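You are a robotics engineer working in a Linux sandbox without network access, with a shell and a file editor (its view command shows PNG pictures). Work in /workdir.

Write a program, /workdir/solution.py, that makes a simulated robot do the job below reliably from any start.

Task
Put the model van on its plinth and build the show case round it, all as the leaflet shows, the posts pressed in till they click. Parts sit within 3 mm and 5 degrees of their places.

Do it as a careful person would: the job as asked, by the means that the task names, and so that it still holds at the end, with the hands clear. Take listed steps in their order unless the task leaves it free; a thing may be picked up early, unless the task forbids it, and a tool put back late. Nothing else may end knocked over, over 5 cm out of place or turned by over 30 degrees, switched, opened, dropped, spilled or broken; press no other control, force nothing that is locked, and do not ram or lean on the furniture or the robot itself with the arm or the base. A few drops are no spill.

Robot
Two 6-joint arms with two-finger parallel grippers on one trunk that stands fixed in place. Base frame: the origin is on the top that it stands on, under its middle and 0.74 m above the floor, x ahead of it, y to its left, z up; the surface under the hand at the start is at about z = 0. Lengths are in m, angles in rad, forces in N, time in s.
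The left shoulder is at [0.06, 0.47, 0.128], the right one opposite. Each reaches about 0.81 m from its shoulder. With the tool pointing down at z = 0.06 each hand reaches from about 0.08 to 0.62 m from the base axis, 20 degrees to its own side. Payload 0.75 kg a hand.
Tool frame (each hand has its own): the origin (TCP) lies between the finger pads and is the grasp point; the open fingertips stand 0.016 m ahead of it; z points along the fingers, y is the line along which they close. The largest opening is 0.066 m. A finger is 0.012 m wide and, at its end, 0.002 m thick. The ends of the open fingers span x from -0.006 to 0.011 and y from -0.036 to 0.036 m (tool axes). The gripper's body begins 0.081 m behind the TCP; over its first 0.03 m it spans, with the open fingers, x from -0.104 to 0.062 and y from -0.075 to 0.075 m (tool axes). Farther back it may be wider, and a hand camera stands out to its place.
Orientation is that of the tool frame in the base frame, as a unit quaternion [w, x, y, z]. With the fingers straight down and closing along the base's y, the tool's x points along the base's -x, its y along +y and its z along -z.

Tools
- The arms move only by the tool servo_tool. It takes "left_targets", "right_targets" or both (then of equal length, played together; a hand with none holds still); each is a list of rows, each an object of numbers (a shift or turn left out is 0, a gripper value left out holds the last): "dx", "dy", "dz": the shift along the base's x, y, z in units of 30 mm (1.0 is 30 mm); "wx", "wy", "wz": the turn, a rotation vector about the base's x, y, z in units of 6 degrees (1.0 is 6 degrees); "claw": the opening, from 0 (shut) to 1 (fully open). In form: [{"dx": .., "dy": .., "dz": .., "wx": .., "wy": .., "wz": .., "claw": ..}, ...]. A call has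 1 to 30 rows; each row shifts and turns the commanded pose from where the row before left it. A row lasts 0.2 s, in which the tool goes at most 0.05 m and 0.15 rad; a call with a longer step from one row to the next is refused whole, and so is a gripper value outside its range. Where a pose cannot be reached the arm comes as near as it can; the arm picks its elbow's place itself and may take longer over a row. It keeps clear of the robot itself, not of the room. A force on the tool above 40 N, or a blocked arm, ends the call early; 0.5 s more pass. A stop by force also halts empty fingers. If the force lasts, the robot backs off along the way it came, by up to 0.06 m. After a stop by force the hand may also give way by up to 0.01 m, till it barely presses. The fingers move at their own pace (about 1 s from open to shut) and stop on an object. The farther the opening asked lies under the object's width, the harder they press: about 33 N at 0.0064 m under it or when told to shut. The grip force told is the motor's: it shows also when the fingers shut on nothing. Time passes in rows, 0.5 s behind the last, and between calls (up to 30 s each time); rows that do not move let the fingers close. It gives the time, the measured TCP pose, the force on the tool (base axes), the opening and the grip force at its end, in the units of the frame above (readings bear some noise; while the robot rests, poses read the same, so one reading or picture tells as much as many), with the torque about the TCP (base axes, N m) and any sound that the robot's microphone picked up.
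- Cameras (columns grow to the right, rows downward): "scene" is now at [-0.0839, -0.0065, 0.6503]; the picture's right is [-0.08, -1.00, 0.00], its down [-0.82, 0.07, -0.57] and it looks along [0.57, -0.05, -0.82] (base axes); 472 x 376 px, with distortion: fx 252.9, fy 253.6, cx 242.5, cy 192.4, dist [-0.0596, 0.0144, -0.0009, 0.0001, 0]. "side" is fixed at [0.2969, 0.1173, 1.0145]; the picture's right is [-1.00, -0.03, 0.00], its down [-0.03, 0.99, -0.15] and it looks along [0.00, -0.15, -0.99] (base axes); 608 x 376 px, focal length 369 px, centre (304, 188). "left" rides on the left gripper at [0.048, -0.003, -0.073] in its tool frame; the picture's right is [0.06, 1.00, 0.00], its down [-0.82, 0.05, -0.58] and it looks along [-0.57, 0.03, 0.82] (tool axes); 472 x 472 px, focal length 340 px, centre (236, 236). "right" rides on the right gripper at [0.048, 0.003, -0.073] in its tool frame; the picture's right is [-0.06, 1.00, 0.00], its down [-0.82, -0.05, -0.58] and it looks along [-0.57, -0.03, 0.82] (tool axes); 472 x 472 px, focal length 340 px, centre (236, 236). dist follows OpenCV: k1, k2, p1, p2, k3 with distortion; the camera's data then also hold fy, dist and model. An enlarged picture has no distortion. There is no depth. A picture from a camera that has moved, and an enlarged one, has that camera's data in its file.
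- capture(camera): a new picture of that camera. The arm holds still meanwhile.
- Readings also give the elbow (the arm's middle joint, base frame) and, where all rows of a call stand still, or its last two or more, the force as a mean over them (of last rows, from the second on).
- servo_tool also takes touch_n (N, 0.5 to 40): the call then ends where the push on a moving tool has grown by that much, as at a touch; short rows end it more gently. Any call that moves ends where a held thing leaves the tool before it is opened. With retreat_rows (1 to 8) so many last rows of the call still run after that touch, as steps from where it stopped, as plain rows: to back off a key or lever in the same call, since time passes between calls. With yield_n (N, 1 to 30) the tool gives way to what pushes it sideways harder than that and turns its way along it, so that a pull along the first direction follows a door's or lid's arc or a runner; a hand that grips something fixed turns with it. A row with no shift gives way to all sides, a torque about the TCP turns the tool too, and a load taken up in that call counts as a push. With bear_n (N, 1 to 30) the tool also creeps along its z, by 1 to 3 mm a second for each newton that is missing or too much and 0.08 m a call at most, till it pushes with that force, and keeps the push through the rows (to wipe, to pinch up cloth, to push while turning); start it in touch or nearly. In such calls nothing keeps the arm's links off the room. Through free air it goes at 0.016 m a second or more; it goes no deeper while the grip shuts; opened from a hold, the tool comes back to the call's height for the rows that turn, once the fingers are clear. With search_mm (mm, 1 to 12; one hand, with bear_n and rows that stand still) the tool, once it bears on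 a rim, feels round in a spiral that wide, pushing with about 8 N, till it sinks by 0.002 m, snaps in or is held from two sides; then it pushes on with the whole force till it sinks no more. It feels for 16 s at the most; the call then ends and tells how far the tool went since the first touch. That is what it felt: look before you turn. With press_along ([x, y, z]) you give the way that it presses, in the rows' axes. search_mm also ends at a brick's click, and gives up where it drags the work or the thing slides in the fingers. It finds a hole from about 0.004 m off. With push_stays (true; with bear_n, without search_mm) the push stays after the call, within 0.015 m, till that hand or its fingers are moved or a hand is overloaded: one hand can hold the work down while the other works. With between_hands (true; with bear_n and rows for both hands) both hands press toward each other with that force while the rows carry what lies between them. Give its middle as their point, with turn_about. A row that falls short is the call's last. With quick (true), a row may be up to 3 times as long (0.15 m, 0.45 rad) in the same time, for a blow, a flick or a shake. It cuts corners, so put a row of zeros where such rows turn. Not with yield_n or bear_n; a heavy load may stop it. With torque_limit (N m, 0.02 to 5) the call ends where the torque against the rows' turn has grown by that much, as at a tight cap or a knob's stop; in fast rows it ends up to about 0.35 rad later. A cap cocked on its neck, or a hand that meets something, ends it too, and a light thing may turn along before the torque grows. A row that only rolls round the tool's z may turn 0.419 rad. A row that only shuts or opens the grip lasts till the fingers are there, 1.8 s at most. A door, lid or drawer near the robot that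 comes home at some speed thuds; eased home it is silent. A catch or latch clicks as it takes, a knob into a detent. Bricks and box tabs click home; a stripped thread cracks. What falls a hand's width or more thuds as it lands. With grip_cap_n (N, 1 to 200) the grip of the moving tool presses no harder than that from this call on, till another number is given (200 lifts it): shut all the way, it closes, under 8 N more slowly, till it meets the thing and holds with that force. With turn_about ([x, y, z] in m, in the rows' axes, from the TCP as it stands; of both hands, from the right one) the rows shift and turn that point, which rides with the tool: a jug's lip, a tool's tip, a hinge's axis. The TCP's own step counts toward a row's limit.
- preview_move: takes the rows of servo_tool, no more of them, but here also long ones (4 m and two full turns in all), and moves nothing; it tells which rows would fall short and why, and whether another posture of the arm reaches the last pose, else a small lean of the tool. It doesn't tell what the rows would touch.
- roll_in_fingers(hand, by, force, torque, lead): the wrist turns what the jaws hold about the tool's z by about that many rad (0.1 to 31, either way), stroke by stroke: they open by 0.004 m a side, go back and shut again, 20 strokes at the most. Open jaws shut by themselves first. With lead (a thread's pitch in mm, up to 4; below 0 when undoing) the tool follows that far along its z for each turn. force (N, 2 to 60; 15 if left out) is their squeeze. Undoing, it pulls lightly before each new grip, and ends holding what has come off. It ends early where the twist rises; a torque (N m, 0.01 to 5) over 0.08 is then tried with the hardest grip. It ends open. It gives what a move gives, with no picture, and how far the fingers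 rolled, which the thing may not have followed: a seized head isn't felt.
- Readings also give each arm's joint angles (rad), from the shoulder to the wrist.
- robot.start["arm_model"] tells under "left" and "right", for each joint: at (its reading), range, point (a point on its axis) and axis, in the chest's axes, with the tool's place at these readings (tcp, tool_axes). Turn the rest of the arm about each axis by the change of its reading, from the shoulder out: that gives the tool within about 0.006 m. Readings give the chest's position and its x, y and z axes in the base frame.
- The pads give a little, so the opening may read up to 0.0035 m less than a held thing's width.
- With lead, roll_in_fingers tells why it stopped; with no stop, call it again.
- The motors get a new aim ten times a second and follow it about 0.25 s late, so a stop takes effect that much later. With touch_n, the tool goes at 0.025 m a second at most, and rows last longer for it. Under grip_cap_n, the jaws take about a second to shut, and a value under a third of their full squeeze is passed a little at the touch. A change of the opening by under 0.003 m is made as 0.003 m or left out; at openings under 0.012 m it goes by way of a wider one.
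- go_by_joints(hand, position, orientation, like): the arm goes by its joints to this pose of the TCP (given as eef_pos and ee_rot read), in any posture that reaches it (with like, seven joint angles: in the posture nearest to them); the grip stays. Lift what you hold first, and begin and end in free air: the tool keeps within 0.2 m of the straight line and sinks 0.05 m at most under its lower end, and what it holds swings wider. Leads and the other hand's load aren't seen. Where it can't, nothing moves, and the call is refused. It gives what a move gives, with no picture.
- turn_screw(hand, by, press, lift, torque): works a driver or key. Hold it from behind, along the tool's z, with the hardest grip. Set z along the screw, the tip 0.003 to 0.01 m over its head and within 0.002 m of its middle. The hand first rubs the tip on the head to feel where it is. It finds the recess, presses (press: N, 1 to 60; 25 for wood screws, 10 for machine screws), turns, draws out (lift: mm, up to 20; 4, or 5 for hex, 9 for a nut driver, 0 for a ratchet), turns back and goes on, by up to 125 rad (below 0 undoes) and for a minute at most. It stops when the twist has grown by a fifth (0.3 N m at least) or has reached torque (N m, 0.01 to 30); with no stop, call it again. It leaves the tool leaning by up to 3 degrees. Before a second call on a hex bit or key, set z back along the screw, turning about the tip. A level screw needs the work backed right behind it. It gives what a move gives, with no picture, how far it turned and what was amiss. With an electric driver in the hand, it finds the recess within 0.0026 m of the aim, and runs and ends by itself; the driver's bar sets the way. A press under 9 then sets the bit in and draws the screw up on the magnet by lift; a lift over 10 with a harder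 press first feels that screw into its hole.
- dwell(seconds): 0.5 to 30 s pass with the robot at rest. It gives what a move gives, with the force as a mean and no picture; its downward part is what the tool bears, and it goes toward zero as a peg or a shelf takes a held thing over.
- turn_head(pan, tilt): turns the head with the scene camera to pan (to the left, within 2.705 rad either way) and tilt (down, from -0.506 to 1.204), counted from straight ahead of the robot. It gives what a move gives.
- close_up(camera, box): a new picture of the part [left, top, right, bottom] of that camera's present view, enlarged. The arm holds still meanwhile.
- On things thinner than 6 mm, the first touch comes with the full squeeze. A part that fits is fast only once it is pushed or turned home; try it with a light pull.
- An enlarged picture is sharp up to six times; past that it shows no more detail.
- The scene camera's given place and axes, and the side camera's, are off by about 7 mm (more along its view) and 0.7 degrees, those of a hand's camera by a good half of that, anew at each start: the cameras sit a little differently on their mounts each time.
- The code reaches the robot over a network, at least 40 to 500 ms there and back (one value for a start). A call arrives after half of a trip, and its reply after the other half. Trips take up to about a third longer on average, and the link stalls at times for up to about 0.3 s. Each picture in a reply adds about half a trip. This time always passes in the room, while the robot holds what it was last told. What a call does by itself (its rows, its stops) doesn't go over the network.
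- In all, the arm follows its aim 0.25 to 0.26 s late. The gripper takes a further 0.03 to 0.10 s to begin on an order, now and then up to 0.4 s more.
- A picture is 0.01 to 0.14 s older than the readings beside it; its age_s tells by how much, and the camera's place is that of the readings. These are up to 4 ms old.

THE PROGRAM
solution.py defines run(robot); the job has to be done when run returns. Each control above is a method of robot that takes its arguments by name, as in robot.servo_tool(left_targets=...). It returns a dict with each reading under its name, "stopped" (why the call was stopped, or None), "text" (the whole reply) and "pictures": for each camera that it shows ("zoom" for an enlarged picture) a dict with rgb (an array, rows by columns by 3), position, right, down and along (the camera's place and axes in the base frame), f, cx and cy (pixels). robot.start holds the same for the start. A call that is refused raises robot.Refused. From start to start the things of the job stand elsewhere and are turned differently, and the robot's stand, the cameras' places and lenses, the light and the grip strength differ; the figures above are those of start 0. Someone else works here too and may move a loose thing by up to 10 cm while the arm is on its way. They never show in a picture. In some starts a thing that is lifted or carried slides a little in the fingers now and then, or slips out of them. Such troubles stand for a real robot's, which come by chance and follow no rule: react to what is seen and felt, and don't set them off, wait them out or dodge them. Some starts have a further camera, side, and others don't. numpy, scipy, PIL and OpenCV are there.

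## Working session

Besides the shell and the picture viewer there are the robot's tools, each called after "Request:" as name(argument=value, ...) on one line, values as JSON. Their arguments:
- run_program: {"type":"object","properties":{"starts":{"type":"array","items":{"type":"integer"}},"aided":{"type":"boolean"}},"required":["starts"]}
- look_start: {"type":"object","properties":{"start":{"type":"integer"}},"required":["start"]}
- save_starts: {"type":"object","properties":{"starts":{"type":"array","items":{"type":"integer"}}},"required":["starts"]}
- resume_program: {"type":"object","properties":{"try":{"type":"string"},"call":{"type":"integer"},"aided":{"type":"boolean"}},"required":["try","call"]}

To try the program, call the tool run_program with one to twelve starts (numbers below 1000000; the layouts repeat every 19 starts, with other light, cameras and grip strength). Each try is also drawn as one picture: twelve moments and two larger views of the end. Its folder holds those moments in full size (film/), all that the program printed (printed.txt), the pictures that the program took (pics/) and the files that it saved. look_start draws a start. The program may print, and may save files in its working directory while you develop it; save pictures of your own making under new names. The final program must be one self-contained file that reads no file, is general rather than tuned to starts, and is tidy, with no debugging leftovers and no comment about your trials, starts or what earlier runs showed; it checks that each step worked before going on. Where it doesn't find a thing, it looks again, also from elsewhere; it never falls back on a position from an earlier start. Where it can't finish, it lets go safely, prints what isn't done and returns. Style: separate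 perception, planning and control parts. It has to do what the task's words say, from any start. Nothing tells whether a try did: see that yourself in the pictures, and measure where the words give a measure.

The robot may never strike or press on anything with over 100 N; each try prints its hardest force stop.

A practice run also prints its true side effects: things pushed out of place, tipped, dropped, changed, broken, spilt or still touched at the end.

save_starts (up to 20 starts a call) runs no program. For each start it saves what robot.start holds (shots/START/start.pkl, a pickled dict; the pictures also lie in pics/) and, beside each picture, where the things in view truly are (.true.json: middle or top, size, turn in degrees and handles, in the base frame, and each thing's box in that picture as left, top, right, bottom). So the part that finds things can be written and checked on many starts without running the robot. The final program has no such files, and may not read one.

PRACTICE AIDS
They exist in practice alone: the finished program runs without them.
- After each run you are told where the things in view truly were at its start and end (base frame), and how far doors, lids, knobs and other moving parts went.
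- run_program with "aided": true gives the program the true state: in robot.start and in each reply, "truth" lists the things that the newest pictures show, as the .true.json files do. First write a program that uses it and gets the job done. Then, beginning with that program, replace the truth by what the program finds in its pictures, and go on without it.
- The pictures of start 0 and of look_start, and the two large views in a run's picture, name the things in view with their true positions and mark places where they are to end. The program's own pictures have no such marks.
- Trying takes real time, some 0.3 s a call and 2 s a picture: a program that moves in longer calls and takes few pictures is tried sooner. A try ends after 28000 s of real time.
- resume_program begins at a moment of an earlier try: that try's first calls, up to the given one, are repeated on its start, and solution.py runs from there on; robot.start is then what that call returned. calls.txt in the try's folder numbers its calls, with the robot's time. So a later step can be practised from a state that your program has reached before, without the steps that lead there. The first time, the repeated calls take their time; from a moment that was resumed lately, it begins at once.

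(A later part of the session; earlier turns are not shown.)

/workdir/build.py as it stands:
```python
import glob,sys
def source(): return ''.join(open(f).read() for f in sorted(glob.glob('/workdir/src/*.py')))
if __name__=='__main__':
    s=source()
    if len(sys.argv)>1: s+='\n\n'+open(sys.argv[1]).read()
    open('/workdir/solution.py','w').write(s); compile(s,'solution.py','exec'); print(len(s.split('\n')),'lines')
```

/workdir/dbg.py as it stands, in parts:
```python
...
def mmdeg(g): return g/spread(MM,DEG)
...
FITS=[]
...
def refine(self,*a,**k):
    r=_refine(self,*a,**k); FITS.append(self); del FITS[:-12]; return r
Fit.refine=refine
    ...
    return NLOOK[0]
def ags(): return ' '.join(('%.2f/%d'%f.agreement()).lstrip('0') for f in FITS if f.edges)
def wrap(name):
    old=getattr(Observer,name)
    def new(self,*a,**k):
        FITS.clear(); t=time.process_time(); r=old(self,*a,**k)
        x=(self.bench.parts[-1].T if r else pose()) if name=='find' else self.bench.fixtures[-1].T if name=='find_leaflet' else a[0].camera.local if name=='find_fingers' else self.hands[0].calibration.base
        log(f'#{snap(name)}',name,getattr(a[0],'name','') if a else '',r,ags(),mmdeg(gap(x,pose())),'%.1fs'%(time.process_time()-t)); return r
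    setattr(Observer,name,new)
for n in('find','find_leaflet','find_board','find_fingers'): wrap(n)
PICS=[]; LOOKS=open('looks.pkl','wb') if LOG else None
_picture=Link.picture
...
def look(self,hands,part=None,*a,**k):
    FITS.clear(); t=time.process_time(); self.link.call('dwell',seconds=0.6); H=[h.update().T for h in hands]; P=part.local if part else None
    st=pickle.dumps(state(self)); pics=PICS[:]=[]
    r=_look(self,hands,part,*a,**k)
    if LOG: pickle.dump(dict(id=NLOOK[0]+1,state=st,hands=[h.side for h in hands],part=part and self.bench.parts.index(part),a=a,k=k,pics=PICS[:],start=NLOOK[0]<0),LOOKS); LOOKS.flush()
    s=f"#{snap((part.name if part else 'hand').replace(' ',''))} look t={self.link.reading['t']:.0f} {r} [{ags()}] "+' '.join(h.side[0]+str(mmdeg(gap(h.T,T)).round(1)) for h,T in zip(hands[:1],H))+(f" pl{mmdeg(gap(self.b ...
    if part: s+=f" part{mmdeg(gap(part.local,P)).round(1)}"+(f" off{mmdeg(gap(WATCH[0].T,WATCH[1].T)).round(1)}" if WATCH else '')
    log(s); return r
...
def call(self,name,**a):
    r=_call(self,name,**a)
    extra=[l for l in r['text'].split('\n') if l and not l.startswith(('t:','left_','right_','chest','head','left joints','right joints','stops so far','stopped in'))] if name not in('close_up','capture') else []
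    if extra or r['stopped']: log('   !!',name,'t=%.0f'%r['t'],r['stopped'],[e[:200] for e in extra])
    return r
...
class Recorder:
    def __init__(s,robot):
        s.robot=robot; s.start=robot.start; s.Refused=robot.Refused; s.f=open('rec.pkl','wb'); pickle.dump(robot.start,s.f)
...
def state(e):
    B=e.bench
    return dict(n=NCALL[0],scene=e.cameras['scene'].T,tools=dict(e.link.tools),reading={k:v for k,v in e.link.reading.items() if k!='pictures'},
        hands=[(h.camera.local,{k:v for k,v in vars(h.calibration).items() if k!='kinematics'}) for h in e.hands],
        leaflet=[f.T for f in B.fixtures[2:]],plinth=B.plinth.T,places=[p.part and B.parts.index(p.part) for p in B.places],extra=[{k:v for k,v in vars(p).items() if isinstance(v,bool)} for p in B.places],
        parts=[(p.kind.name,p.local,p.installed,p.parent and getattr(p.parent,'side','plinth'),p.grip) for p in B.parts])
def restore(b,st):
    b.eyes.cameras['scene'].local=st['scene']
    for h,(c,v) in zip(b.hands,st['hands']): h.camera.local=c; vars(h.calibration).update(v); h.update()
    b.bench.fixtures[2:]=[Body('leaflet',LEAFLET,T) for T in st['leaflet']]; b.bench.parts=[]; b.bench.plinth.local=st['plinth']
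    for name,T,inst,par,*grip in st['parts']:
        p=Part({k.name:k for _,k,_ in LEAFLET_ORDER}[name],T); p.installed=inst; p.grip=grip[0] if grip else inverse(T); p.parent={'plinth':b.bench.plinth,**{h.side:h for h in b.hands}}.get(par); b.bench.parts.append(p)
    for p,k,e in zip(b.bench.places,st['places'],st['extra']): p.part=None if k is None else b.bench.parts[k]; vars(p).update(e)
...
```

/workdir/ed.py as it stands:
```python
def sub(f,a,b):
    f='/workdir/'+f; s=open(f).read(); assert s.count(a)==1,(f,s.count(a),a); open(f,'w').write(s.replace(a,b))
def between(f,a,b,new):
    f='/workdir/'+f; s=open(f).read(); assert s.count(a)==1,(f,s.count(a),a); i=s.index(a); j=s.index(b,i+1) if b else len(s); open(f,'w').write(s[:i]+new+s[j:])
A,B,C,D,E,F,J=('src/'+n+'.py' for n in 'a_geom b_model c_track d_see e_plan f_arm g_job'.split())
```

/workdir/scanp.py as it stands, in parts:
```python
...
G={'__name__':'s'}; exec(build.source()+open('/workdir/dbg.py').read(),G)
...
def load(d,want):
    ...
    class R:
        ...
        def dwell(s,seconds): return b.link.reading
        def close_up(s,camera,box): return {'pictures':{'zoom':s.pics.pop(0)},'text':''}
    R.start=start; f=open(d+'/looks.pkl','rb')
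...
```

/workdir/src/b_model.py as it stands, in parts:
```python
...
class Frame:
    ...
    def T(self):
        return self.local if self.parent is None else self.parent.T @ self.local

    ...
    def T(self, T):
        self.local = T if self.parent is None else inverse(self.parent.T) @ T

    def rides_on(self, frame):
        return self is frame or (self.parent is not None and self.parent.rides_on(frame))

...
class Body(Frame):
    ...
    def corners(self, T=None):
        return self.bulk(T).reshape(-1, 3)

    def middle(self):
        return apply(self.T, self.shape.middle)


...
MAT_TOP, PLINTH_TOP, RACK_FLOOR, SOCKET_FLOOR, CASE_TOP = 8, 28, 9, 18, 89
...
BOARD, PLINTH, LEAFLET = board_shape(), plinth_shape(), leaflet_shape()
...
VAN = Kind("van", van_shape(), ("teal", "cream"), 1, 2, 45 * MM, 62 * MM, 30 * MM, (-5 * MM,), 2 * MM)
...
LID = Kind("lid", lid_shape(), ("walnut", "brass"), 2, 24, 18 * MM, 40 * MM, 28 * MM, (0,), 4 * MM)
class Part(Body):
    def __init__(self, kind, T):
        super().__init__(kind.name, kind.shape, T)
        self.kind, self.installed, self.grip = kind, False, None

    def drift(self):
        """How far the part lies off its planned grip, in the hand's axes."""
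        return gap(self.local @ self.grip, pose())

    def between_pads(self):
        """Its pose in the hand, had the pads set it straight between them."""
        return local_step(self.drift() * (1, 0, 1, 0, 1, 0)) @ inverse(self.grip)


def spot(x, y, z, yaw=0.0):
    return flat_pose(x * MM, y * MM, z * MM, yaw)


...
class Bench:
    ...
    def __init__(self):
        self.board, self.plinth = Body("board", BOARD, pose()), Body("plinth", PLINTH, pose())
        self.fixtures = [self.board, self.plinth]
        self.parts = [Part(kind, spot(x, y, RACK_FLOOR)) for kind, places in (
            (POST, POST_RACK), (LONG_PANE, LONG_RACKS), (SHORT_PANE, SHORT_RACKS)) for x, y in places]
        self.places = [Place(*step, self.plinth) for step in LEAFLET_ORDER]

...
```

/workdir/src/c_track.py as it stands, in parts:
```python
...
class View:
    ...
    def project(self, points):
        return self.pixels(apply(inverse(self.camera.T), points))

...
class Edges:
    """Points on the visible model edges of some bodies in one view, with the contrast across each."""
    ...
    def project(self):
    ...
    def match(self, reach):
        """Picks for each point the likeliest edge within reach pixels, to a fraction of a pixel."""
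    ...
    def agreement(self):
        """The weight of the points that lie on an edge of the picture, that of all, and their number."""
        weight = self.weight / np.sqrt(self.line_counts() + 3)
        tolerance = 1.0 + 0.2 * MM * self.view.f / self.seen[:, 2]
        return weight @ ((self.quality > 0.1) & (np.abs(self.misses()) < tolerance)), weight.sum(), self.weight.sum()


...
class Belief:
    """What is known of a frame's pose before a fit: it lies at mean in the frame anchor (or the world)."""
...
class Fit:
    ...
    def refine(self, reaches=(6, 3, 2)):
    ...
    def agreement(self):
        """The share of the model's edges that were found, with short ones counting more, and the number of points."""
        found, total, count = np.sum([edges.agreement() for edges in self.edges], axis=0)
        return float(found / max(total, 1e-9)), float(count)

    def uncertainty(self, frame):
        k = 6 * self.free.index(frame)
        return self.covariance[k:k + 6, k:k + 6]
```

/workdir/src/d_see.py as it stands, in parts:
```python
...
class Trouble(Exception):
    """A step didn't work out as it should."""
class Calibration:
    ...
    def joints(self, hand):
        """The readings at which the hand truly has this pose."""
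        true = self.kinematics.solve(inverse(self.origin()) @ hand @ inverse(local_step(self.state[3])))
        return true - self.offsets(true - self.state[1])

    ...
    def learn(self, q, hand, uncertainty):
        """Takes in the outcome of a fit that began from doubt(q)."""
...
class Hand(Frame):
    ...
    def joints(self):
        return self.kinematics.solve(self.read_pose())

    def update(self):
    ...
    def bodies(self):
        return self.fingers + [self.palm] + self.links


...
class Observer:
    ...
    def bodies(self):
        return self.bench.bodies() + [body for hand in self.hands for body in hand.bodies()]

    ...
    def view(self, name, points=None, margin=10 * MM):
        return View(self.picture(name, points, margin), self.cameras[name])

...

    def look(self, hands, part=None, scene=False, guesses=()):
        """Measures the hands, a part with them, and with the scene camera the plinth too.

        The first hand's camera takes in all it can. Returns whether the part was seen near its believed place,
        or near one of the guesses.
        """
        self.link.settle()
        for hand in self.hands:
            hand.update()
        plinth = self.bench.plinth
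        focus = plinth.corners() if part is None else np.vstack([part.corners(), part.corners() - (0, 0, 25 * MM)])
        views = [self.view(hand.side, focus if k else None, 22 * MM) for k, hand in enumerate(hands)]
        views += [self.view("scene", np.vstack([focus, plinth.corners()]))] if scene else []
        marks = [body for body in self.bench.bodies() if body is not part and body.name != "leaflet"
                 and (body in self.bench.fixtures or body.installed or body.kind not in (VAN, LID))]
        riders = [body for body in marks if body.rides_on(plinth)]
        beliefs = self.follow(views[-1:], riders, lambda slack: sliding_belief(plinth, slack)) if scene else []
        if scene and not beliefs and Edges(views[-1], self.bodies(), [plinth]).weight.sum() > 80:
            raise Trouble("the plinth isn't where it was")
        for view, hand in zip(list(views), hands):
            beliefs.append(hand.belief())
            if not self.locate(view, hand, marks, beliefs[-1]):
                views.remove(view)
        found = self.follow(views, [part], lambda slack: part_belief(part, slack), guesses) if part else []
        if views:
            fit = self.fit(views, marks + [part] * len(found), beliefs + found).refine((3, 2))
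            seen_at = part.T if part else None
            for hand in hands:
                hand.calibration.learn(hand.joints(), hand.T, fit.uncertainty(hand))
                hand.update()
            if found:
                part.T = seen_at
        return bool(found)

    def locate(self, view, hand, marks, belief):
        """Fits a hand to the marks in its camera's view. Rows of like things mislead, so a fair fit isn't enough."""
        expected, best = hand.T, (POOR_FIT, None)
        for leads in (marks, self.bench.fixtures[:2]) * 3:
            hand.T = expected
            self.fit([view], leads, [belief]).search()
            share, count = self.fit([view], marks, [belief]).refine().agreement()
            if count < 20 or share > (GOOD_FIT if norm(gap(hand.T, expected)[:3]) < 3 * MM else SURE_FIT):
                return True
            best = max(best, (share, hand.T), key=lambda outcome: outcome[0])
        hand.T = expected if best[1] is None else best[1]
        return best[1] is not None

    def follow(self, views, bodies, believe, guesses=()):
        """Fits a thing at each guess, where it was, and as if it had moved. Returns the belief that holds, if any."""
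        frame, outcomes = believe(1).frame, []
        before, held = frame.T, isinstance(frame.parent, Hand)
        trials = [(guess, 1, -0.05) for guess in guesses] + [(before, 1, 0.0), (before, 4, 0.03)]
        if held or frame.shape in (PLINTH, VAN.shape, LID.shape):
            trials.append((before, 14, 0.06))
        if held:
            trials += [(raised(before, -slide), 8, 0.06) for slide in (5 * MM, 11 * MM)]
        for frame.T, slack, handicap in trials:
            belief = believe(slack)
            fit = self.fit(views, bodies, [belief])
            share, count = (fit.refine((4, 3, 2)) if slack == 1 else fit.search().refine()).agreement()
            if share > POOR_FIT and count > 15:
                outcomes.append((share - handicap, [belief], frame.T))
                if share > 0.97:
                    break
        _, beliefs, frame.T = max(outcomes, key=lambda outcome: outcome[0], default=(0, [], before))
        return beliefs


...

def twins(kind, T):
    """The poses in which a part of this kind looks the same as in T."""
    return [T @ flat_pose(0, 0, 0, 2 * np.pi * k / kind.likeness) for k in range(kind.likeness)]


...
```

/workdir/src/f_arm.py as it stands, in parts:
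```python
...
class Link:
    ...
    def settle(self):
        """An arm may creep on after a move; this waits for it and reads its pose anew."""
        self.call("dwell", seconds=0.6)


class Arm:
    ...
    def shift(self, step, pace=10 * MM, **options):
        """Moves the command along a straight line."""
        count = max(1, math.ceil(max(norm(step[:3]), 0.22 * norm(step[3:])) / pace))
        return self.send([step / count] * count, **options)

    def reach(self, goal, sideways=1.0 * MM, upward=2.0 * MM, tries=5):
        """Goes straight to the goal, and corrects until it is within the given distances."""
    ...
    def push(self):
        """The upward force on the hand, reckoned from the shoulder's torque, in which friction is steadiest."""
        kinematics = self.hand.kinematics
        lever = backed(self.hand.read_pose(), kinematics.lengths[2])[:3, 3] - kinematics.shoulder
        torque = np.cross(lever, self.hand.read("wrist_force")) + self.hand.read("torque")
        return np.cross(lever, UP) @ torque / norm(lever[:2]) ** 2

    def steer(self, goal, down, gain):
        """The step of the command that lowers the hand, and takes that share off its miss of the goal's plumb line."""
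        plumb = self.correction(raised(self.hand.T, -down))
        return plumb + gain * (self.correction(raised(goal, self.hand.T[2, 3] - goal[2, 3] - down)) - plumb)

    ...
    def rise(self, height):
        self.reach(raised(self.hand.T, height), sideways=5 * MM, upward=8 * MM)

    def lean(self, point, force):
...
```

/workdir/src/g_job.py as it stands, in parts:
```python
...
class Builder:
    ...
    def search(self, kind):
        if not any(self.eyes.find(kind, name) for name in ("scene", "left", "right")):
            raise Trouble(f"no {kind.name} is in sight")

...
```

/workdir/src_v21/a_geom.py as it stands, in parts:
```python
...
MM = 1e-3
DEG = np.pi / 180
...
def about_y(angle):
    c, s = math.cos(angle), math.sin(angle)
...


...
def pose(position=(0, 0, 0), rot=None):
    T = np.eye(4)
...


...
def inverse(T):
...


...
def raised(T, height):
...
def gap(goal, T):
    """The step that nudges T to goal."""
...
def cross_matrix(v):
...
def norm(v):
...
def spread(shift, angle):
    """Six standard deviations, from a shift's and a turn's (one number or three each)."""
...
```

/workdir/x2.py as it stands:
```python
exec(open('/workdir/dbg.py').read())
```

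View /workdir/pics/a.png

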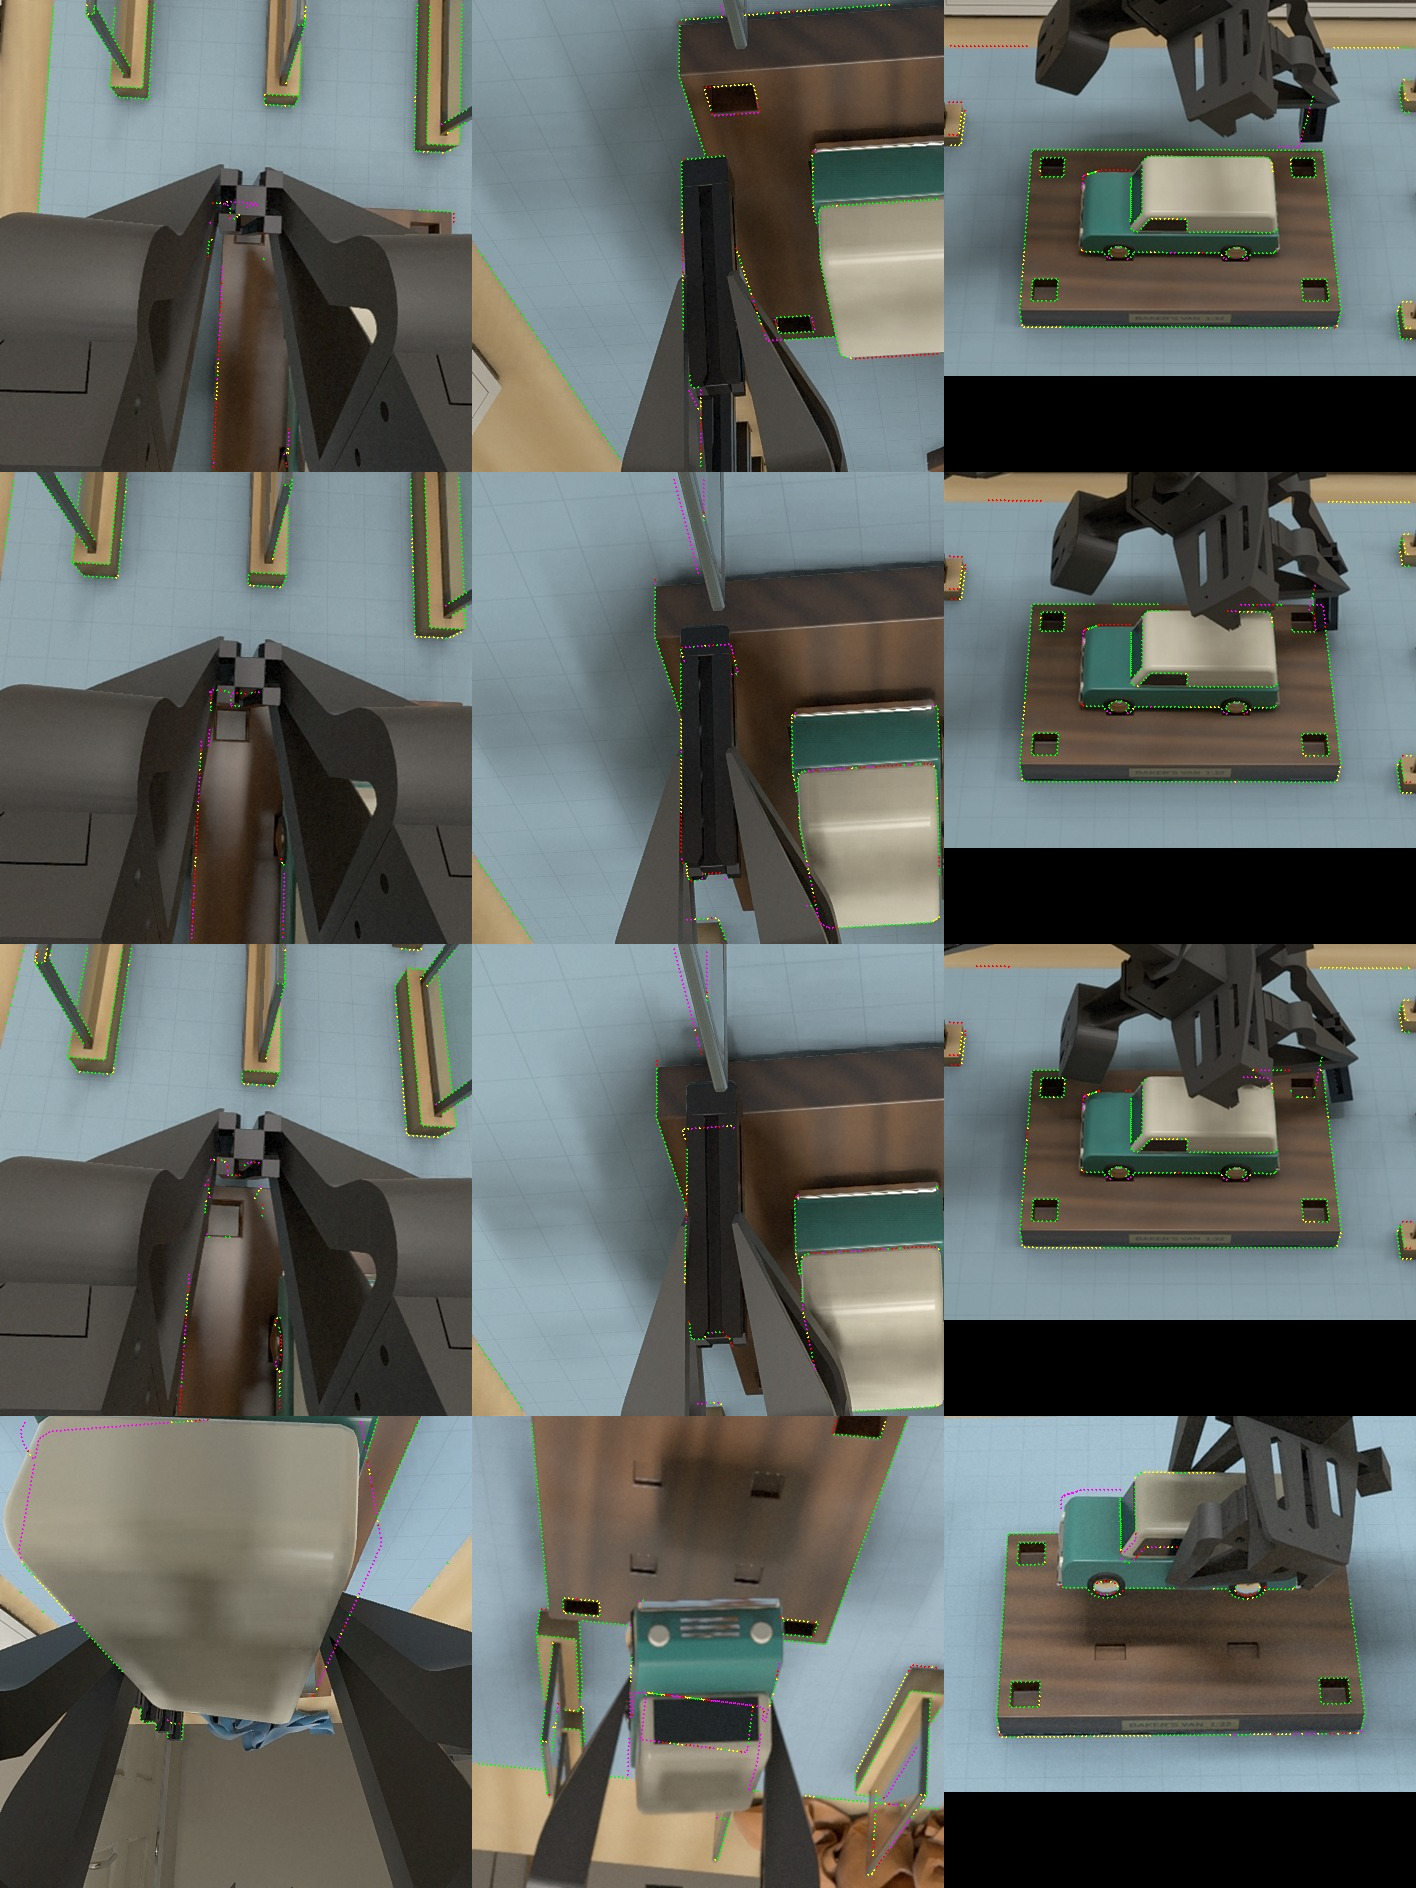

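```bash
cd /workdir && cat > shares.py <<'EOF'
import re,sys,glob,numpy as np,collections
S=collections.defaultdict(list)
for d in sorted(glob.glob(sys.argv[1])):
    if d.endswith(('022_start10','023_start105')): continue
    kind=None
    for l in open(d+'/o.txt'):
        if l.startswith('PICK'): kind=l.split()[1]; n=0; mode='pick'
        if l.startswith('PRESS'): mode='press'
        if l.startswith('AUDIT'): mode='audit'; kind='any'
        m=re.match(r'#(\d+) look t=\d+ (\w+) \[([^\]]*)\].* part',l)
        if m and kind:
            f=[(float(a),int(b)) for a,b in (x.split('/') for x in m.group(3).split())]
            c=f[-2][1]; best=f[-2][0]
            for s,k in f[-3::-1][:4]:
                if abs(k-c)>0.35*c+5: break
                best=max(best,s)
            S[kind,mode+('-off' if ' off' in l and mode=='pick' else '')].append((best,d[-11:]+'#'+m.group(1)))
for k,v in sorted(S.items()):
    v.sort(); print(k,len(v),np.percentile([x[0] for x in v],[0,2,10,25,50]).round(2),[x[1] for x in v[:4]])
EOF
python shares.py 'runs/02[23]_*'
cat > /tmp/x.py <<'EOF'
from scanp import *
import time
for L,b,p,views in load('/workdir/runs/023_start105',lambda L,st:L['id'] in (17,18,19,21,22)):
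    base=G['inverse'](p.grip); res=[]; t=time.time()
    for th in (0,12,-12,24,-24):
        for sl in (0,7,14,21):
            p.local=G['pose'](rot=G['about_y'](np.radians(th)))@base@G['pose']((0,0,-sl*1e-3))
            fit=b.eyes.fit(views,[p],[G['part_belief'](p,8)]).search().refine(); s,c=fit.agreement()
            rel=p.grip@p.local   # hand pose in part frame is inverse(local)
            H=G['inverse'](p.local)
            res.append((round(s,2),int(c),th,sl,(H[:3,3]*1e3).round(1).tolist(),round(np.degrees(np.arccos(-H[2,2])),1)))
    res.sort(reverse=True); print('#',L['id'],'%.0fs'%(time.time()-t),'nominal',(p.grip[:3,3]*1e3).round(1),round(np.degrees(np.arccos(-p.grip[2,2])),1)); [print('   ',r) for r in res[:5]]
EOF
PYTHONPATH=/workdir python /tmp/x.py
```

```text
('any', 'audit') 146 [0.78 0.8  0.84 0.92 0.97] ['23_start101#94', '022_start17#103', '022_start11#91', '022_start12#91']
('lid', 'pick') 42 [0.83 0.83 0.84 0.86 0.89] ['022_start11#86', '022_start12#86', '23_start104#98', '/022_start9#110']
('lid', 'pick-off') 100 [0.26 0.3  0.65 0.78 0.83] ['/022_start7#94', '/022_start7#88', '/022_start7#90', '/022_start7#91']
('long', 'pick') 84 [0.65 0.85 0.93 0.95 0.98] ['023_start10#73', '23_start103#76', '/022_start2#80', '/022_start9#97']
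('long', 'pick-off') 213 [0.85 0.87 0.89 0.92 0.95] ['022_start13#54', '022_start15#54', '022_start12#54', '022_start13#76']
('post', 'pick') 168 [0.82 0.88 0.92 0.96 0.99] ['/022_start9#60', '/022_start9#51', '/022_start2#40', '23_start100#33']
('post', 'pick-off') 363 [0.78 0.82 0.88 0.92 0.96] ['/023_start7#26', '022_start15#45', '022_start15#26', '022_start15#46']
('post', 'press') 252 [0.8  0.87 0.93 0.97 1.  ] ['022_start15#41', '022_start15#40', '022_start15#22', '022_start15#39']
('short', 'pick') 84 [0.63 0.75 0.85 0.9  0.95] ['23_start100#62', '23_start101#69', '022_start13#67', '23_start103#69']
('short', 'pick-off') 216 [0.47 0.53 0.82 0.86 0.91] ['022_start11#64', '022_start13#64', '023_start10#64', '023_start16#79']
('van', 'pick') 59 [0.21 0.34 0.89 0.93 0.97] ['022_start14#11', '022_start14#9', '022_start13#9', '23_start104#16']
('van', 'pick-off') 121 [0.41 0.43 0.7  0.77 0.82] ['023_start16#12', '023_start16#15', '023_start16#19', '023_start16#14']Traceback (most recent call last):
  File "/tmp/x.py", line 1, in <module>
    from scanp import *
  File "/workdir/scanp.py", line 3, in <module>
    G={'__name__':'s'}; exec(build.source()+open('/workdir/dbg.py').read(),G)
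                        ~~~~^^^^^^^^^^^^^^^^^^^^^^^^^^^^^^^^^^^^^^^^^^^^^^^^^
  File "<string>", line 20, in <module>
ModuleNotFoundError: No module named 'cv2'
```

```bash
cd /workdir && cp /tmp/x.py x4.py && python x4.py; for s in 022_start11 022_start13 023_start10; do grep -E '^#6[3-6] ' runs/$s/o.txt | cut -c1-210; done
```

```text
# 17 4s nominal [ 0.   2.  57.5] 38.0
    (0.58, 118, -12, 14, [0.7, -4.1, 71.7], np.float64(47.6))
    (0.58, 78, 0, 7, [-0.3, -1.4, 61.3], np.float64(37.5))
    (0.55, 107, 0, 21, [-0.6, 1.4, 77.3], np.float64(34.8))
    (0.55, 77, 0, 0, [-0.1, 2.4, 58.2], np.float64(36.1))
    (0.52, 108, 12, 14, [-0.6, 1.3, 77.2], np.float64(34.6))
# 18 4s nominal [ 0.   2.  57.5] 38.0
    (0.66, 94, 0, 7, [0.3, -6.3, 62.8], np.float64(41.8))
    (0.59, 88, 0, 0, [1.1, -2.3, 60.4], np.float64(46.0))
    (0.58, 103, -12, 7, [0.8, -2.1, 65.3], np.float64(48.5))
    (0.55, 92, 0, 14, [0.4, -4.7, 68.9], np.float64(46.6))
    (0.52, 112, -12, 14, [0.1, -6.9, 70.5], np.float64(50.7))
# 19 4s nominal [ 0.   2.  57.5] 38.0
    (0.63, 91, 0, 21, [0.5, 1.3, 76.4], np.float64(35.4))
    (0.56, 71, 0, 7, [-0.4, -1.2, 63.7], np.float64(39.8))
    (0.53, 94, -12, 7, [0.7, -6.8, 62.8], np.float64(49.5))
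    (0.53, 90, 0, 14, [-0.4, 1.0, 74.3], np.float64(34.9))
    (0.5, 78, 12, 14, [0.0, 1.6, 71.0], np.float64(24.4))
# 21 5s nominal [ 0.   2.  57.5] 38.0
    (0.72, 97, -12, 7, [0.5, -5.9, 66.2], np.float64(51.7))
    (0.59, 98, 0, 7, [-0.5, -1.4, 62.5], np.float64(39.0))
    (0.58, 97, 0, 0, [-0.6, -1.4, 62.4], np.float64(38.9))
    (0.56, 94, -12, 14, [-0.1, -6.7, 73.5], np.float64(50.6))
    (0.52, 100, 0, 21, [-0.4, 1.9, 79.2], np.float64(36.1))
# 22 5s nominal [ 0.   2.  57.5] 38.0
    (0.67, 79, -12, 0, [0.2, -5.3, 55.8], np.float64(53.2))
    (0.59, 80, 0, 7, [1.1, 0.9, 61.3], np.float64(35.4))
    (0.57, 99, -12, 7, [0.7, -6.9, 64.8], np.float64(55.5))
    (0.56, 90, -12, 14, [0.2, -6.4, 71.0], np.float64(52.7))
    (0.52, 90, 0, 14, [-0.3, 0.9, 74.0], np.float64(35.6))
#63 look t=586 True [.76/17 .76/17 .82/18 .93/352 .84/522 .91/246 .92/250 .92/250 .92/249 .92/249 .89/1195] r[-0.2 -0.5 0.5 -0.1 0 0.1] pl[-0.7 -0.3 0.1] part[-0.2 -0.4 1 0.3 0 0.3] off[-0.3 -0.4 46.8 -0.4 0 -0
#64 look t=601 True [1.00/7 1.00/7 1.00/7 .96/475 .89/254 .91/113 .91/115 .91/115 .91/115 .47/77 .92/972] r[0.4 0.2 -0.7 0 0 -0.1] pl[-0.7 -0.3 0.1] part[0.2 0.4 -0.7 -0.3 -0.1 -0.4] off[0.1 0 0.4 -0.4 0.1 0.3]
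#65 look t=610 True [.40/9 .45/11 .38/11 .97/439 .88/434 .96/124 .96/124 .96/123 .92/1054] r[-0.6 -0.2 0.8 -0.1 -0.1 0.2] pl[-0.7 -0.3 0.1] part[0 -0.1 -0.1 0.3 -0.1 0.1] off[0.1 -0.1 0.3 -0.1 0 0.3]
#66 look t=619 True [.95/341 .77/60 .94/59 .95/400] r[-0.7 0.5 -0.1 0 -0.1 0.1] part[-0.4 0.2 0.1 -0.2 -0.2 0.9]
#63 look t=675 True [.84/88 .85/88 .84/88 .85/417 .88/638 .96/276 .96/277 .96/276 .96/276 .96/276 .88/1421] r[0.1 -0.1 0 0.1 0.1 -0.1] pl[-0.3 0.3 0] part[0.1 0 0 0.1 0 0.1] off[-0.5 -0.4 47.4 -0.3 0.4 -0.3]
#64 look t=694 True [.71/11 .82/11 .92/11 .86/383 .88/307 .95/120 .95/120 .81/132 .79/136 .49/63 .88/917] r[0 -0.7 0 0 -0.1 0.2] pl[-0.3 0.3 0] part[0.3 0 -0.4 0 0.5 -0.1] off[0.4 -0.3 0.4 -0.5 -0.1 0.7]
#65 look t=703 True [.82/48 .85/50 .82/50 .90/481 .89/498 .91/133 .89/136 .90/137 .89/1192] r[-0.3 0.6 -0.1 0 0 0] pl[-0.1 0.3 0.1] part[-0.4 0.2 0.1 0 0.3 -0.5] off[-0.1 0 0.5 -0.4 0.2 0.2]
#66 look t=713 True [.95/361 .98/59 .96/421] r[0 0.4 -0.3 0.1 0.2 0.2] part[0 0.2 0.1 -0.1 0 0]
#63 look t=745 True [.00/0 .00/0 .00/0 .97/400 .87/522 .82/285 .78/257 .80/272 .80/269 .80/268 .90/1245] r[0.2 0.2 -0.1 0 0 0] pl[-0.2 -0.2 0] part[-0.1 0 -0.1 0.2 -0.3 0] off[-1 0 48 0 0.2 -0.1]
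#64 look t=764 True [1.00/92 .96/425 .85/261 .90/107 .90/108 .91/107 .91/107 .49/67 .92/880] r[-0.1 0 -0.3 0.1 0 -0.1] pl[-0.3 -0.2 0] part[0.2 0.9 0 -0.6 -0.2 -0.7] off[1 -0.3 0.4 -0.7 0.1 0.2]
#65 look t=774 True [.00/0 .00/0 .00/0 .98/439 .79/436 .97/133 .89/1010] r[-0.2 -0.2 0.6 -0.1 -0.1 0.1] pl[-0.3 -0.2 0] part[-1.2 0.1 -0.1 0.6 0 -0.2] off[-0.2 -0.2 0.3 -0.1 0 0]
#66 look t=784 True [.95/336 .90/62 .89/62 .94/398] r[-0.4 0.5 -0.5 0 0 0.1] part[0 -0.2 0.9 0.7 0 0.1]
```

```bash
cd /workdir && cat > x4.py <<'EOF'
from scanp import *
rows=[]
for run,k,sl in (('023_start106',17,None),('023_start105',17,0),('023_start105',17,15)):
  for L,b,p,views in load('/workdir/runs/'+run,lambda L,st:L['id']==k):
    if sl is not None: p.local=G['inverse'](p.grip)@G['pose']((0,0,-sl*1e-3))
    fit=b.eyes.fit(views,[p],[G['part_belief'](p,1)]).refine((3,2)); print(fit.agreement(),[np.round(e.agreement(),1) for e in fit.edges])
    ims=[]
    for e in fit.edges:
        im=G['draw'](e,2); c=np.clip(e.view.project(p.middle())*2-(200,260),0,e.view.size*2-(400,520)).astype(int); ims.append(im[c[1]:c[1]+520,c[0]:c[0]+400])
    rows.append(np.hstack(ims))
cv2.imwrite('/workdir/pics/a.png',np.vstack(rows))
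EOF
python x4.py
```

```text
(1.0, 86.0) [array([ 6.3,  6.3, 15. ]), array([13.9, 13.9, 52. ]), array([ 6.3,  6.3, 19. ])]
(0.35564103861810803, 80.0) [array([ 2.7,  5.9, 14. ]), array([ 4.2, 11.4, 48. ]), array([ 1.5,  6.1, 18. ])]
(0.3058620844751084, 99.0) [array([ 1.7,  6.5, 15. ]), array([ 4.3, 14.5, 64. ]), array([ 2.3,  6.1, 20. ])]
```

View /workdir/pics/a.png

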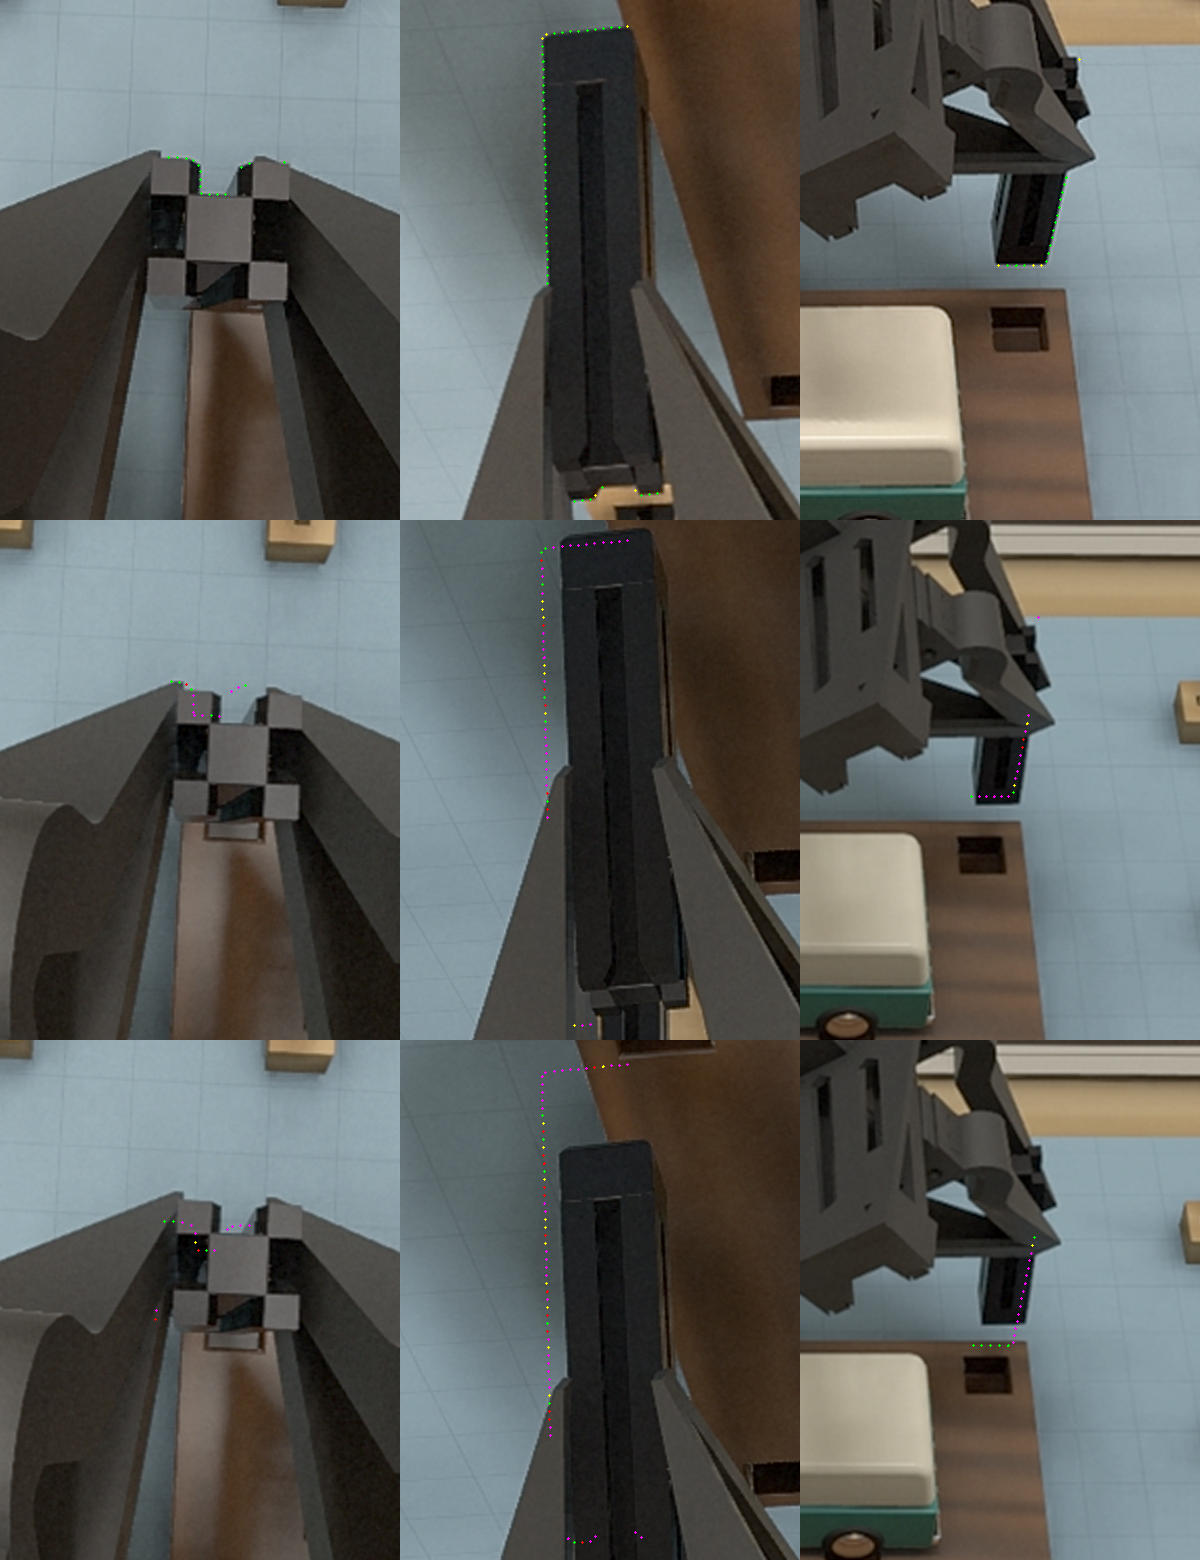

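```bash
cd /workdir && cat > e4.py <<'EOF'
from ed import *
sub(B,'''        self.board, self.plinth = Body("board", BOARD, pose()), Body("plinth", PLINTH, pose())
        self.fixtures = [self.board, self.plinth]
        self.parts = [Part(kind, spot(x, y, RACK_FLOOR)) for kind, places in (''','''        self.board = Body("board", BOARD, pose())
        self.plinth = Body("plinth", PLINTH, pose(), self.board)
        self.fixtures = [self.board, self.plinth]
        self.parts = [Part(kind, spot(x, y, RACK_FLOOR), self.board) for kind, places in (''')
sub(B,'''    def __init__(self, kind, T):
        super().__init__(kind.name, kind.shape, T)''','''    def __init__(self, kind, T, parent=None):
        super().__init__(kind.name, kind.shape, T, parent)''')
sub(B,'''        """Its pose in the hand, had the pads set it straight between them."""
''','''        """Its pose in the hand as the pads set it: straight between them, unless it is plainly wedged askew."""
        if norm(self.drift()[[3, 5]]) > 4 * DEG:
            return self.local
''')
between(D,'    def look(self, hands, part=None','    def locate(','''    def look(self, hands, part=None, scene=False, guesses=()):
        """Measures the hands, a part with them, and with the scene camera the board and the plinth too.

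        The first hand's camera takes in all it can. Returns whether the part was seen near its believed place,
        or near one of the guesses.
        """
        self.link.settle()
        for hand in self.hands:
            hand.update()
        board, plinth, beliefs = self.bench.board, self.bench.plinth, []
        focus = plinth.corners() if part is None else np.vstack([part.corners(), part.corners() - (0, 0, 25 * MM)])
        views = [self.view(hand.side, focus if k else None, 22 * MM) for k, hand in enumerate(hands)]
        marks = [body for body in self.bench.bodies() if body is not part and body.rides_on(board)]
        if scene:
            self.track(self.view("scene", board.corners()), board, [body for body in marks if not body.rides_on(plinth)])
            views.append(self.view("scene", np.vstack([focus, plinth.corners()])))
            beliefs += self.track(views[-1], plinth, [body for body in marks if body.rides_on(plinth)])
        for view, hand in zip(list(views), hands):
            beliefs.append(hand.belief())
            if not self.locate(view, hand, marks, beliefs[-1]):
                views.remove(view)
        found = self.follow(views, [part], part_belief, part_trials(part, guesses)) if part else []
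        if views:
            fit = self.fit(views, marks + [part] * len(found), beliefs + found).refine((3, 2))
            seen_at = part.T if part else None
            for hand in hands:
                hand.calibration.learn(hand.joints(), hand.T, fit.uncertainty(hand))
                hand.update()
            if found:
                part.T = seen_at
        return bool(found)

    def track(self, view, body, marks):
        """Follows the board or the plinth, which slide at a light push."""
        if Edges(view, self.bodies(), marks).weight.sum() < 40:
            return []
        beliefs = self.follow([view], marks, sliding_belief, [(body.T, 1, 0.0), (body.T, 5, 0.02), (body.T, 16, 0.05)])
        if not beliefs:
            raise Trouble(f"the {body.name} isn't where it was")
        return beliefs

''')
between(D,'    def follow(self, views, bodies, believe','def twins(','''    def follow(self, views, bodies, believe, trials):
        """Fits the first of the bodies from each trial's pose, slack and handicap, while a trial can still win.

        Returns the belief that holds, if any.
        """
        body = bodies[0]
        score, beliefs, best = GOOD_FIT, [], body.T
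        for body.T, slack, handicap in trials:
            if score < 0.97 - handicap:
                belief = believe(body, slack)
                fit = self.fit(views, bodies, [belief])
                share, count = (fit.refine((4, 3, 2)) if slack == 1 else fit.search().refine()).agreement()
                if share - handicap > score and count > 15:
                    score, beliefs, best = share - handicap, [belief], body.T
        body.T = best
        return beliefs


SURE_FIT, GOOD_FIT, POOR_FIT = 0.9, 0.6, 0.45


def sliding_belief(body, slack):
    return Belief(body, slack * spread(np.array([0.2, 0.2, 0.01]) * MM, np.array([0.005, 0.005, 0.06]) * DEG))


def part_belief(part, slack):
    """How far a part may be off: in the fingers it slides and turns in the pads' plane, and little out of it."""
    if not isinstance(part.parent, Hand):
        return Belief(part, slack * spread(0.4 * MM, 0.4 * DEG), part.parent)
    about_pads, little = np.eye(6), max(1, slack / 4)
    about_pads[:3, 3:] = -cross_matrix(part.local[:3, 3])
    root = about_pads * spread(np.array([slack, 0.7 * little, slack]) * 0.4 * MM,
                               np.array([0.8 * little, slack, 1.6 * little]) * 0.5 * DEG)
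    return Belief(part, root @ root.T, part.parent, part.between_pads())


def part_trials(part, guesses):
    """Where to look for a part: at the guesses, where it was, and as if it had moved."""
    trials = [(guess, 1, -0.05) for guess in guesses] + [(part.T, 1, 0.0), (part.T, 4, 0.03)]
    if isinstance(part.parent, Hand):
        hand, planned = part.parent.T, inverse(part.grip)
        trials += [(hand @ planned, 3, 0.03), (part.T, 14, 0.06)]
        trials += [(raised(part.T, -slide * MM), 8, 0.06) for slide in (5, 11)]
        trials += [(raised(hand @ pose(rot=about_y(angle * DEG)) @ planned, -slide * MM), 10, 0.12)
                   for angle, slide in ((0, 18), (15, 4), (-15, 4), (30, 4), (-30, 4))]
    elif part.kind in (VAN, LID):
        trials.append((part.T, 14, 0.06))
    return trials


''')
sub(F,'''        self.reach(raised(self.hand.T, height), sideways=5 * MM, upward=8 * MM)
''','''        """Lifts the hand, at first in short steps, for the joints come free one by one and would swing it aside."""
        start = self.hand.T
        for _ in range(10):
            if self.hand.T[2, 3] - start[2, 3] > 11 * MM or not self.shift(self.steer(start, -4 * MM, 0.8)):
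                break
        self.reach(raised(start, height), sideways=5 * MM, upward=8 * MM)
''')
sub('dbg.py',"plinth=B.plinth.T,","plinth=B.plinth.T,board=B.board.T,")
sub('dbg.py',"p.parent and getattr(p.parent,'side','plinth')","p.parent and getattr(p.parent,'side',None) or p.parent and p.parent.name")
sub('dbg.py',"b.bench.plinth.local=st['plinth']","b.bench.board.T=st.get('board',pose()); b.bench.plinth.T=st['plinth']")
sub('dbg.py',"p.parent={'plinth':b.bench.plinth,**{h.side:h for h in b.hands}}.get(par);","p.parent={'plinth':b.bench.plinth,'board':b.bench.board,**{h.side:h for h in b.hands}}.get(par or ('board' if 'board' not in st and name not in('van','lid') else None));")
sub('dbg.py','''(f" pl{mmdeg(gap(self.bench.plinth.T,pose()))[[0,1,5]].round(1)}"''','''(f" bd{mmdeg(gap(self.bench.board.T,pose()))[[0,1,5]].round(1)} pl{mmdeg(gap(self.bench.plinth.local,pose()))[[0,1,5]].round(1)}"''')
between('dbg.py',"def ags():","def wrap(name)",'''def ags(): return ' '.join(('%.2f/%d'%f.agreement()).lstrip('0') for f in FITS if f.edges)
NOTES=[]
def noted(name,tag):
    old=getattr(Observer,name)
    def new(self,*a,**k):
        FITS.clear(); r=old(self,*a,**k); A=[f.agreement() for f in FITS] or [(0,0)]; i=int(np.argmax([x[0] for x in A]))
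        NOTES.append(tag(a)+('%.2f/%d'%A[i]).lstrip('0')+(f'({i+1}:{len(A)})' if len(A)>1 else '')+('' if r else '!')); return r
    setattr(Observer,name,new)
noted('follow',lambda a:a[1][0].name[0].upper() if a[1][0].name in('board','plinth') else '*'); noted('locate',lambda a:a[1].side[0])
''')
sub('dbg.py',"del FITS[:-12]","del FITS[:-24]")
sub('dbg.py',"FITS.clear(); t=time.process_time(); self.link.call('dwell'","FITS.clear(); NOTES.clear(); t=time.process_time(); self.link.call('dwell'")
sub('dbg.py',"{r} [{ags()}] \"+' '.join(h.side[0]","{r} [{' '.join(NOTES)}] \"+' '.join(h.side[0]")
EOF
python e4.py && python build.py x2.py && sed -i "s/def close_up(s,camera,box): return {'pictures':{'zoom':s.pics.pop(0)},'text':''}/def close_up(s,camera,box): return {'pictures':{'zoom':s.pics[0] if len(s.pics)==1 else s.pics.pop(0)},'text':''}/" lk.py scanp.py && python lk.py runs/023_start105 17,18,19 | cut -c1-220; python lk.py runs/023_start16 11,12 | cut -c1-220
```

```text
1794 lines
#17 look t=139 True [B1.00/74 P.89/399(1:3) l.98/372 r.84/270 *.73/104(4:11)] l[1.1 -0.6 1.1 -0.1 0.3 -0.2] bd[-1 0.1 0.1] pl[-0.2 0.1 0.1] part[2.1 2.1 1.9 -1.8 2.6 2.1]
#18 look t=160 True [B1.00/74 P.87/370(2:3) l.95/407 r.84/329 *.70/89(2:11)] l[-0.6 0.6 0 0.1 0 0.2] bd[-1.1 0.3 0.1] pl[-0.4 0 0.1] part[-0.8 -0.4 -0.9 0.5 -1.8 -0.3]
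#19 look t=171 True [B1.00/72 P.86/345(1:3) l.95/331 r.79/251 *.68/84(2:11)] l[-0.3 0.4 0.1 0 0.2 -0.1] bd[-1.1 0.3 0.1] pl[-0.4 0 0.1] part[-0.1 -0.2 -0.2 0.1 -0.1 -0.2]

#11 look t=50 True [P.99/125 r1.00/46 l.90/474 *.74/649(8:11)] r[-0.8 -0.7 -0.3 0 0 0.2] bd[0 0 0] pl[0 0.1 0] part[-1.3 2.5 -1.1 -7.9 0.4 4.9]
#12 look t=62 True [P.98/134 r.94/92 l.91/405 *.70/704(4:11)] r[-0.1 -0.3 -0.3 0 0.1 0] bd[0 0 0] pl[-0.2 0.1 0] part[0.6 3.2 0.6 -7.8 0.9 5.1]
```

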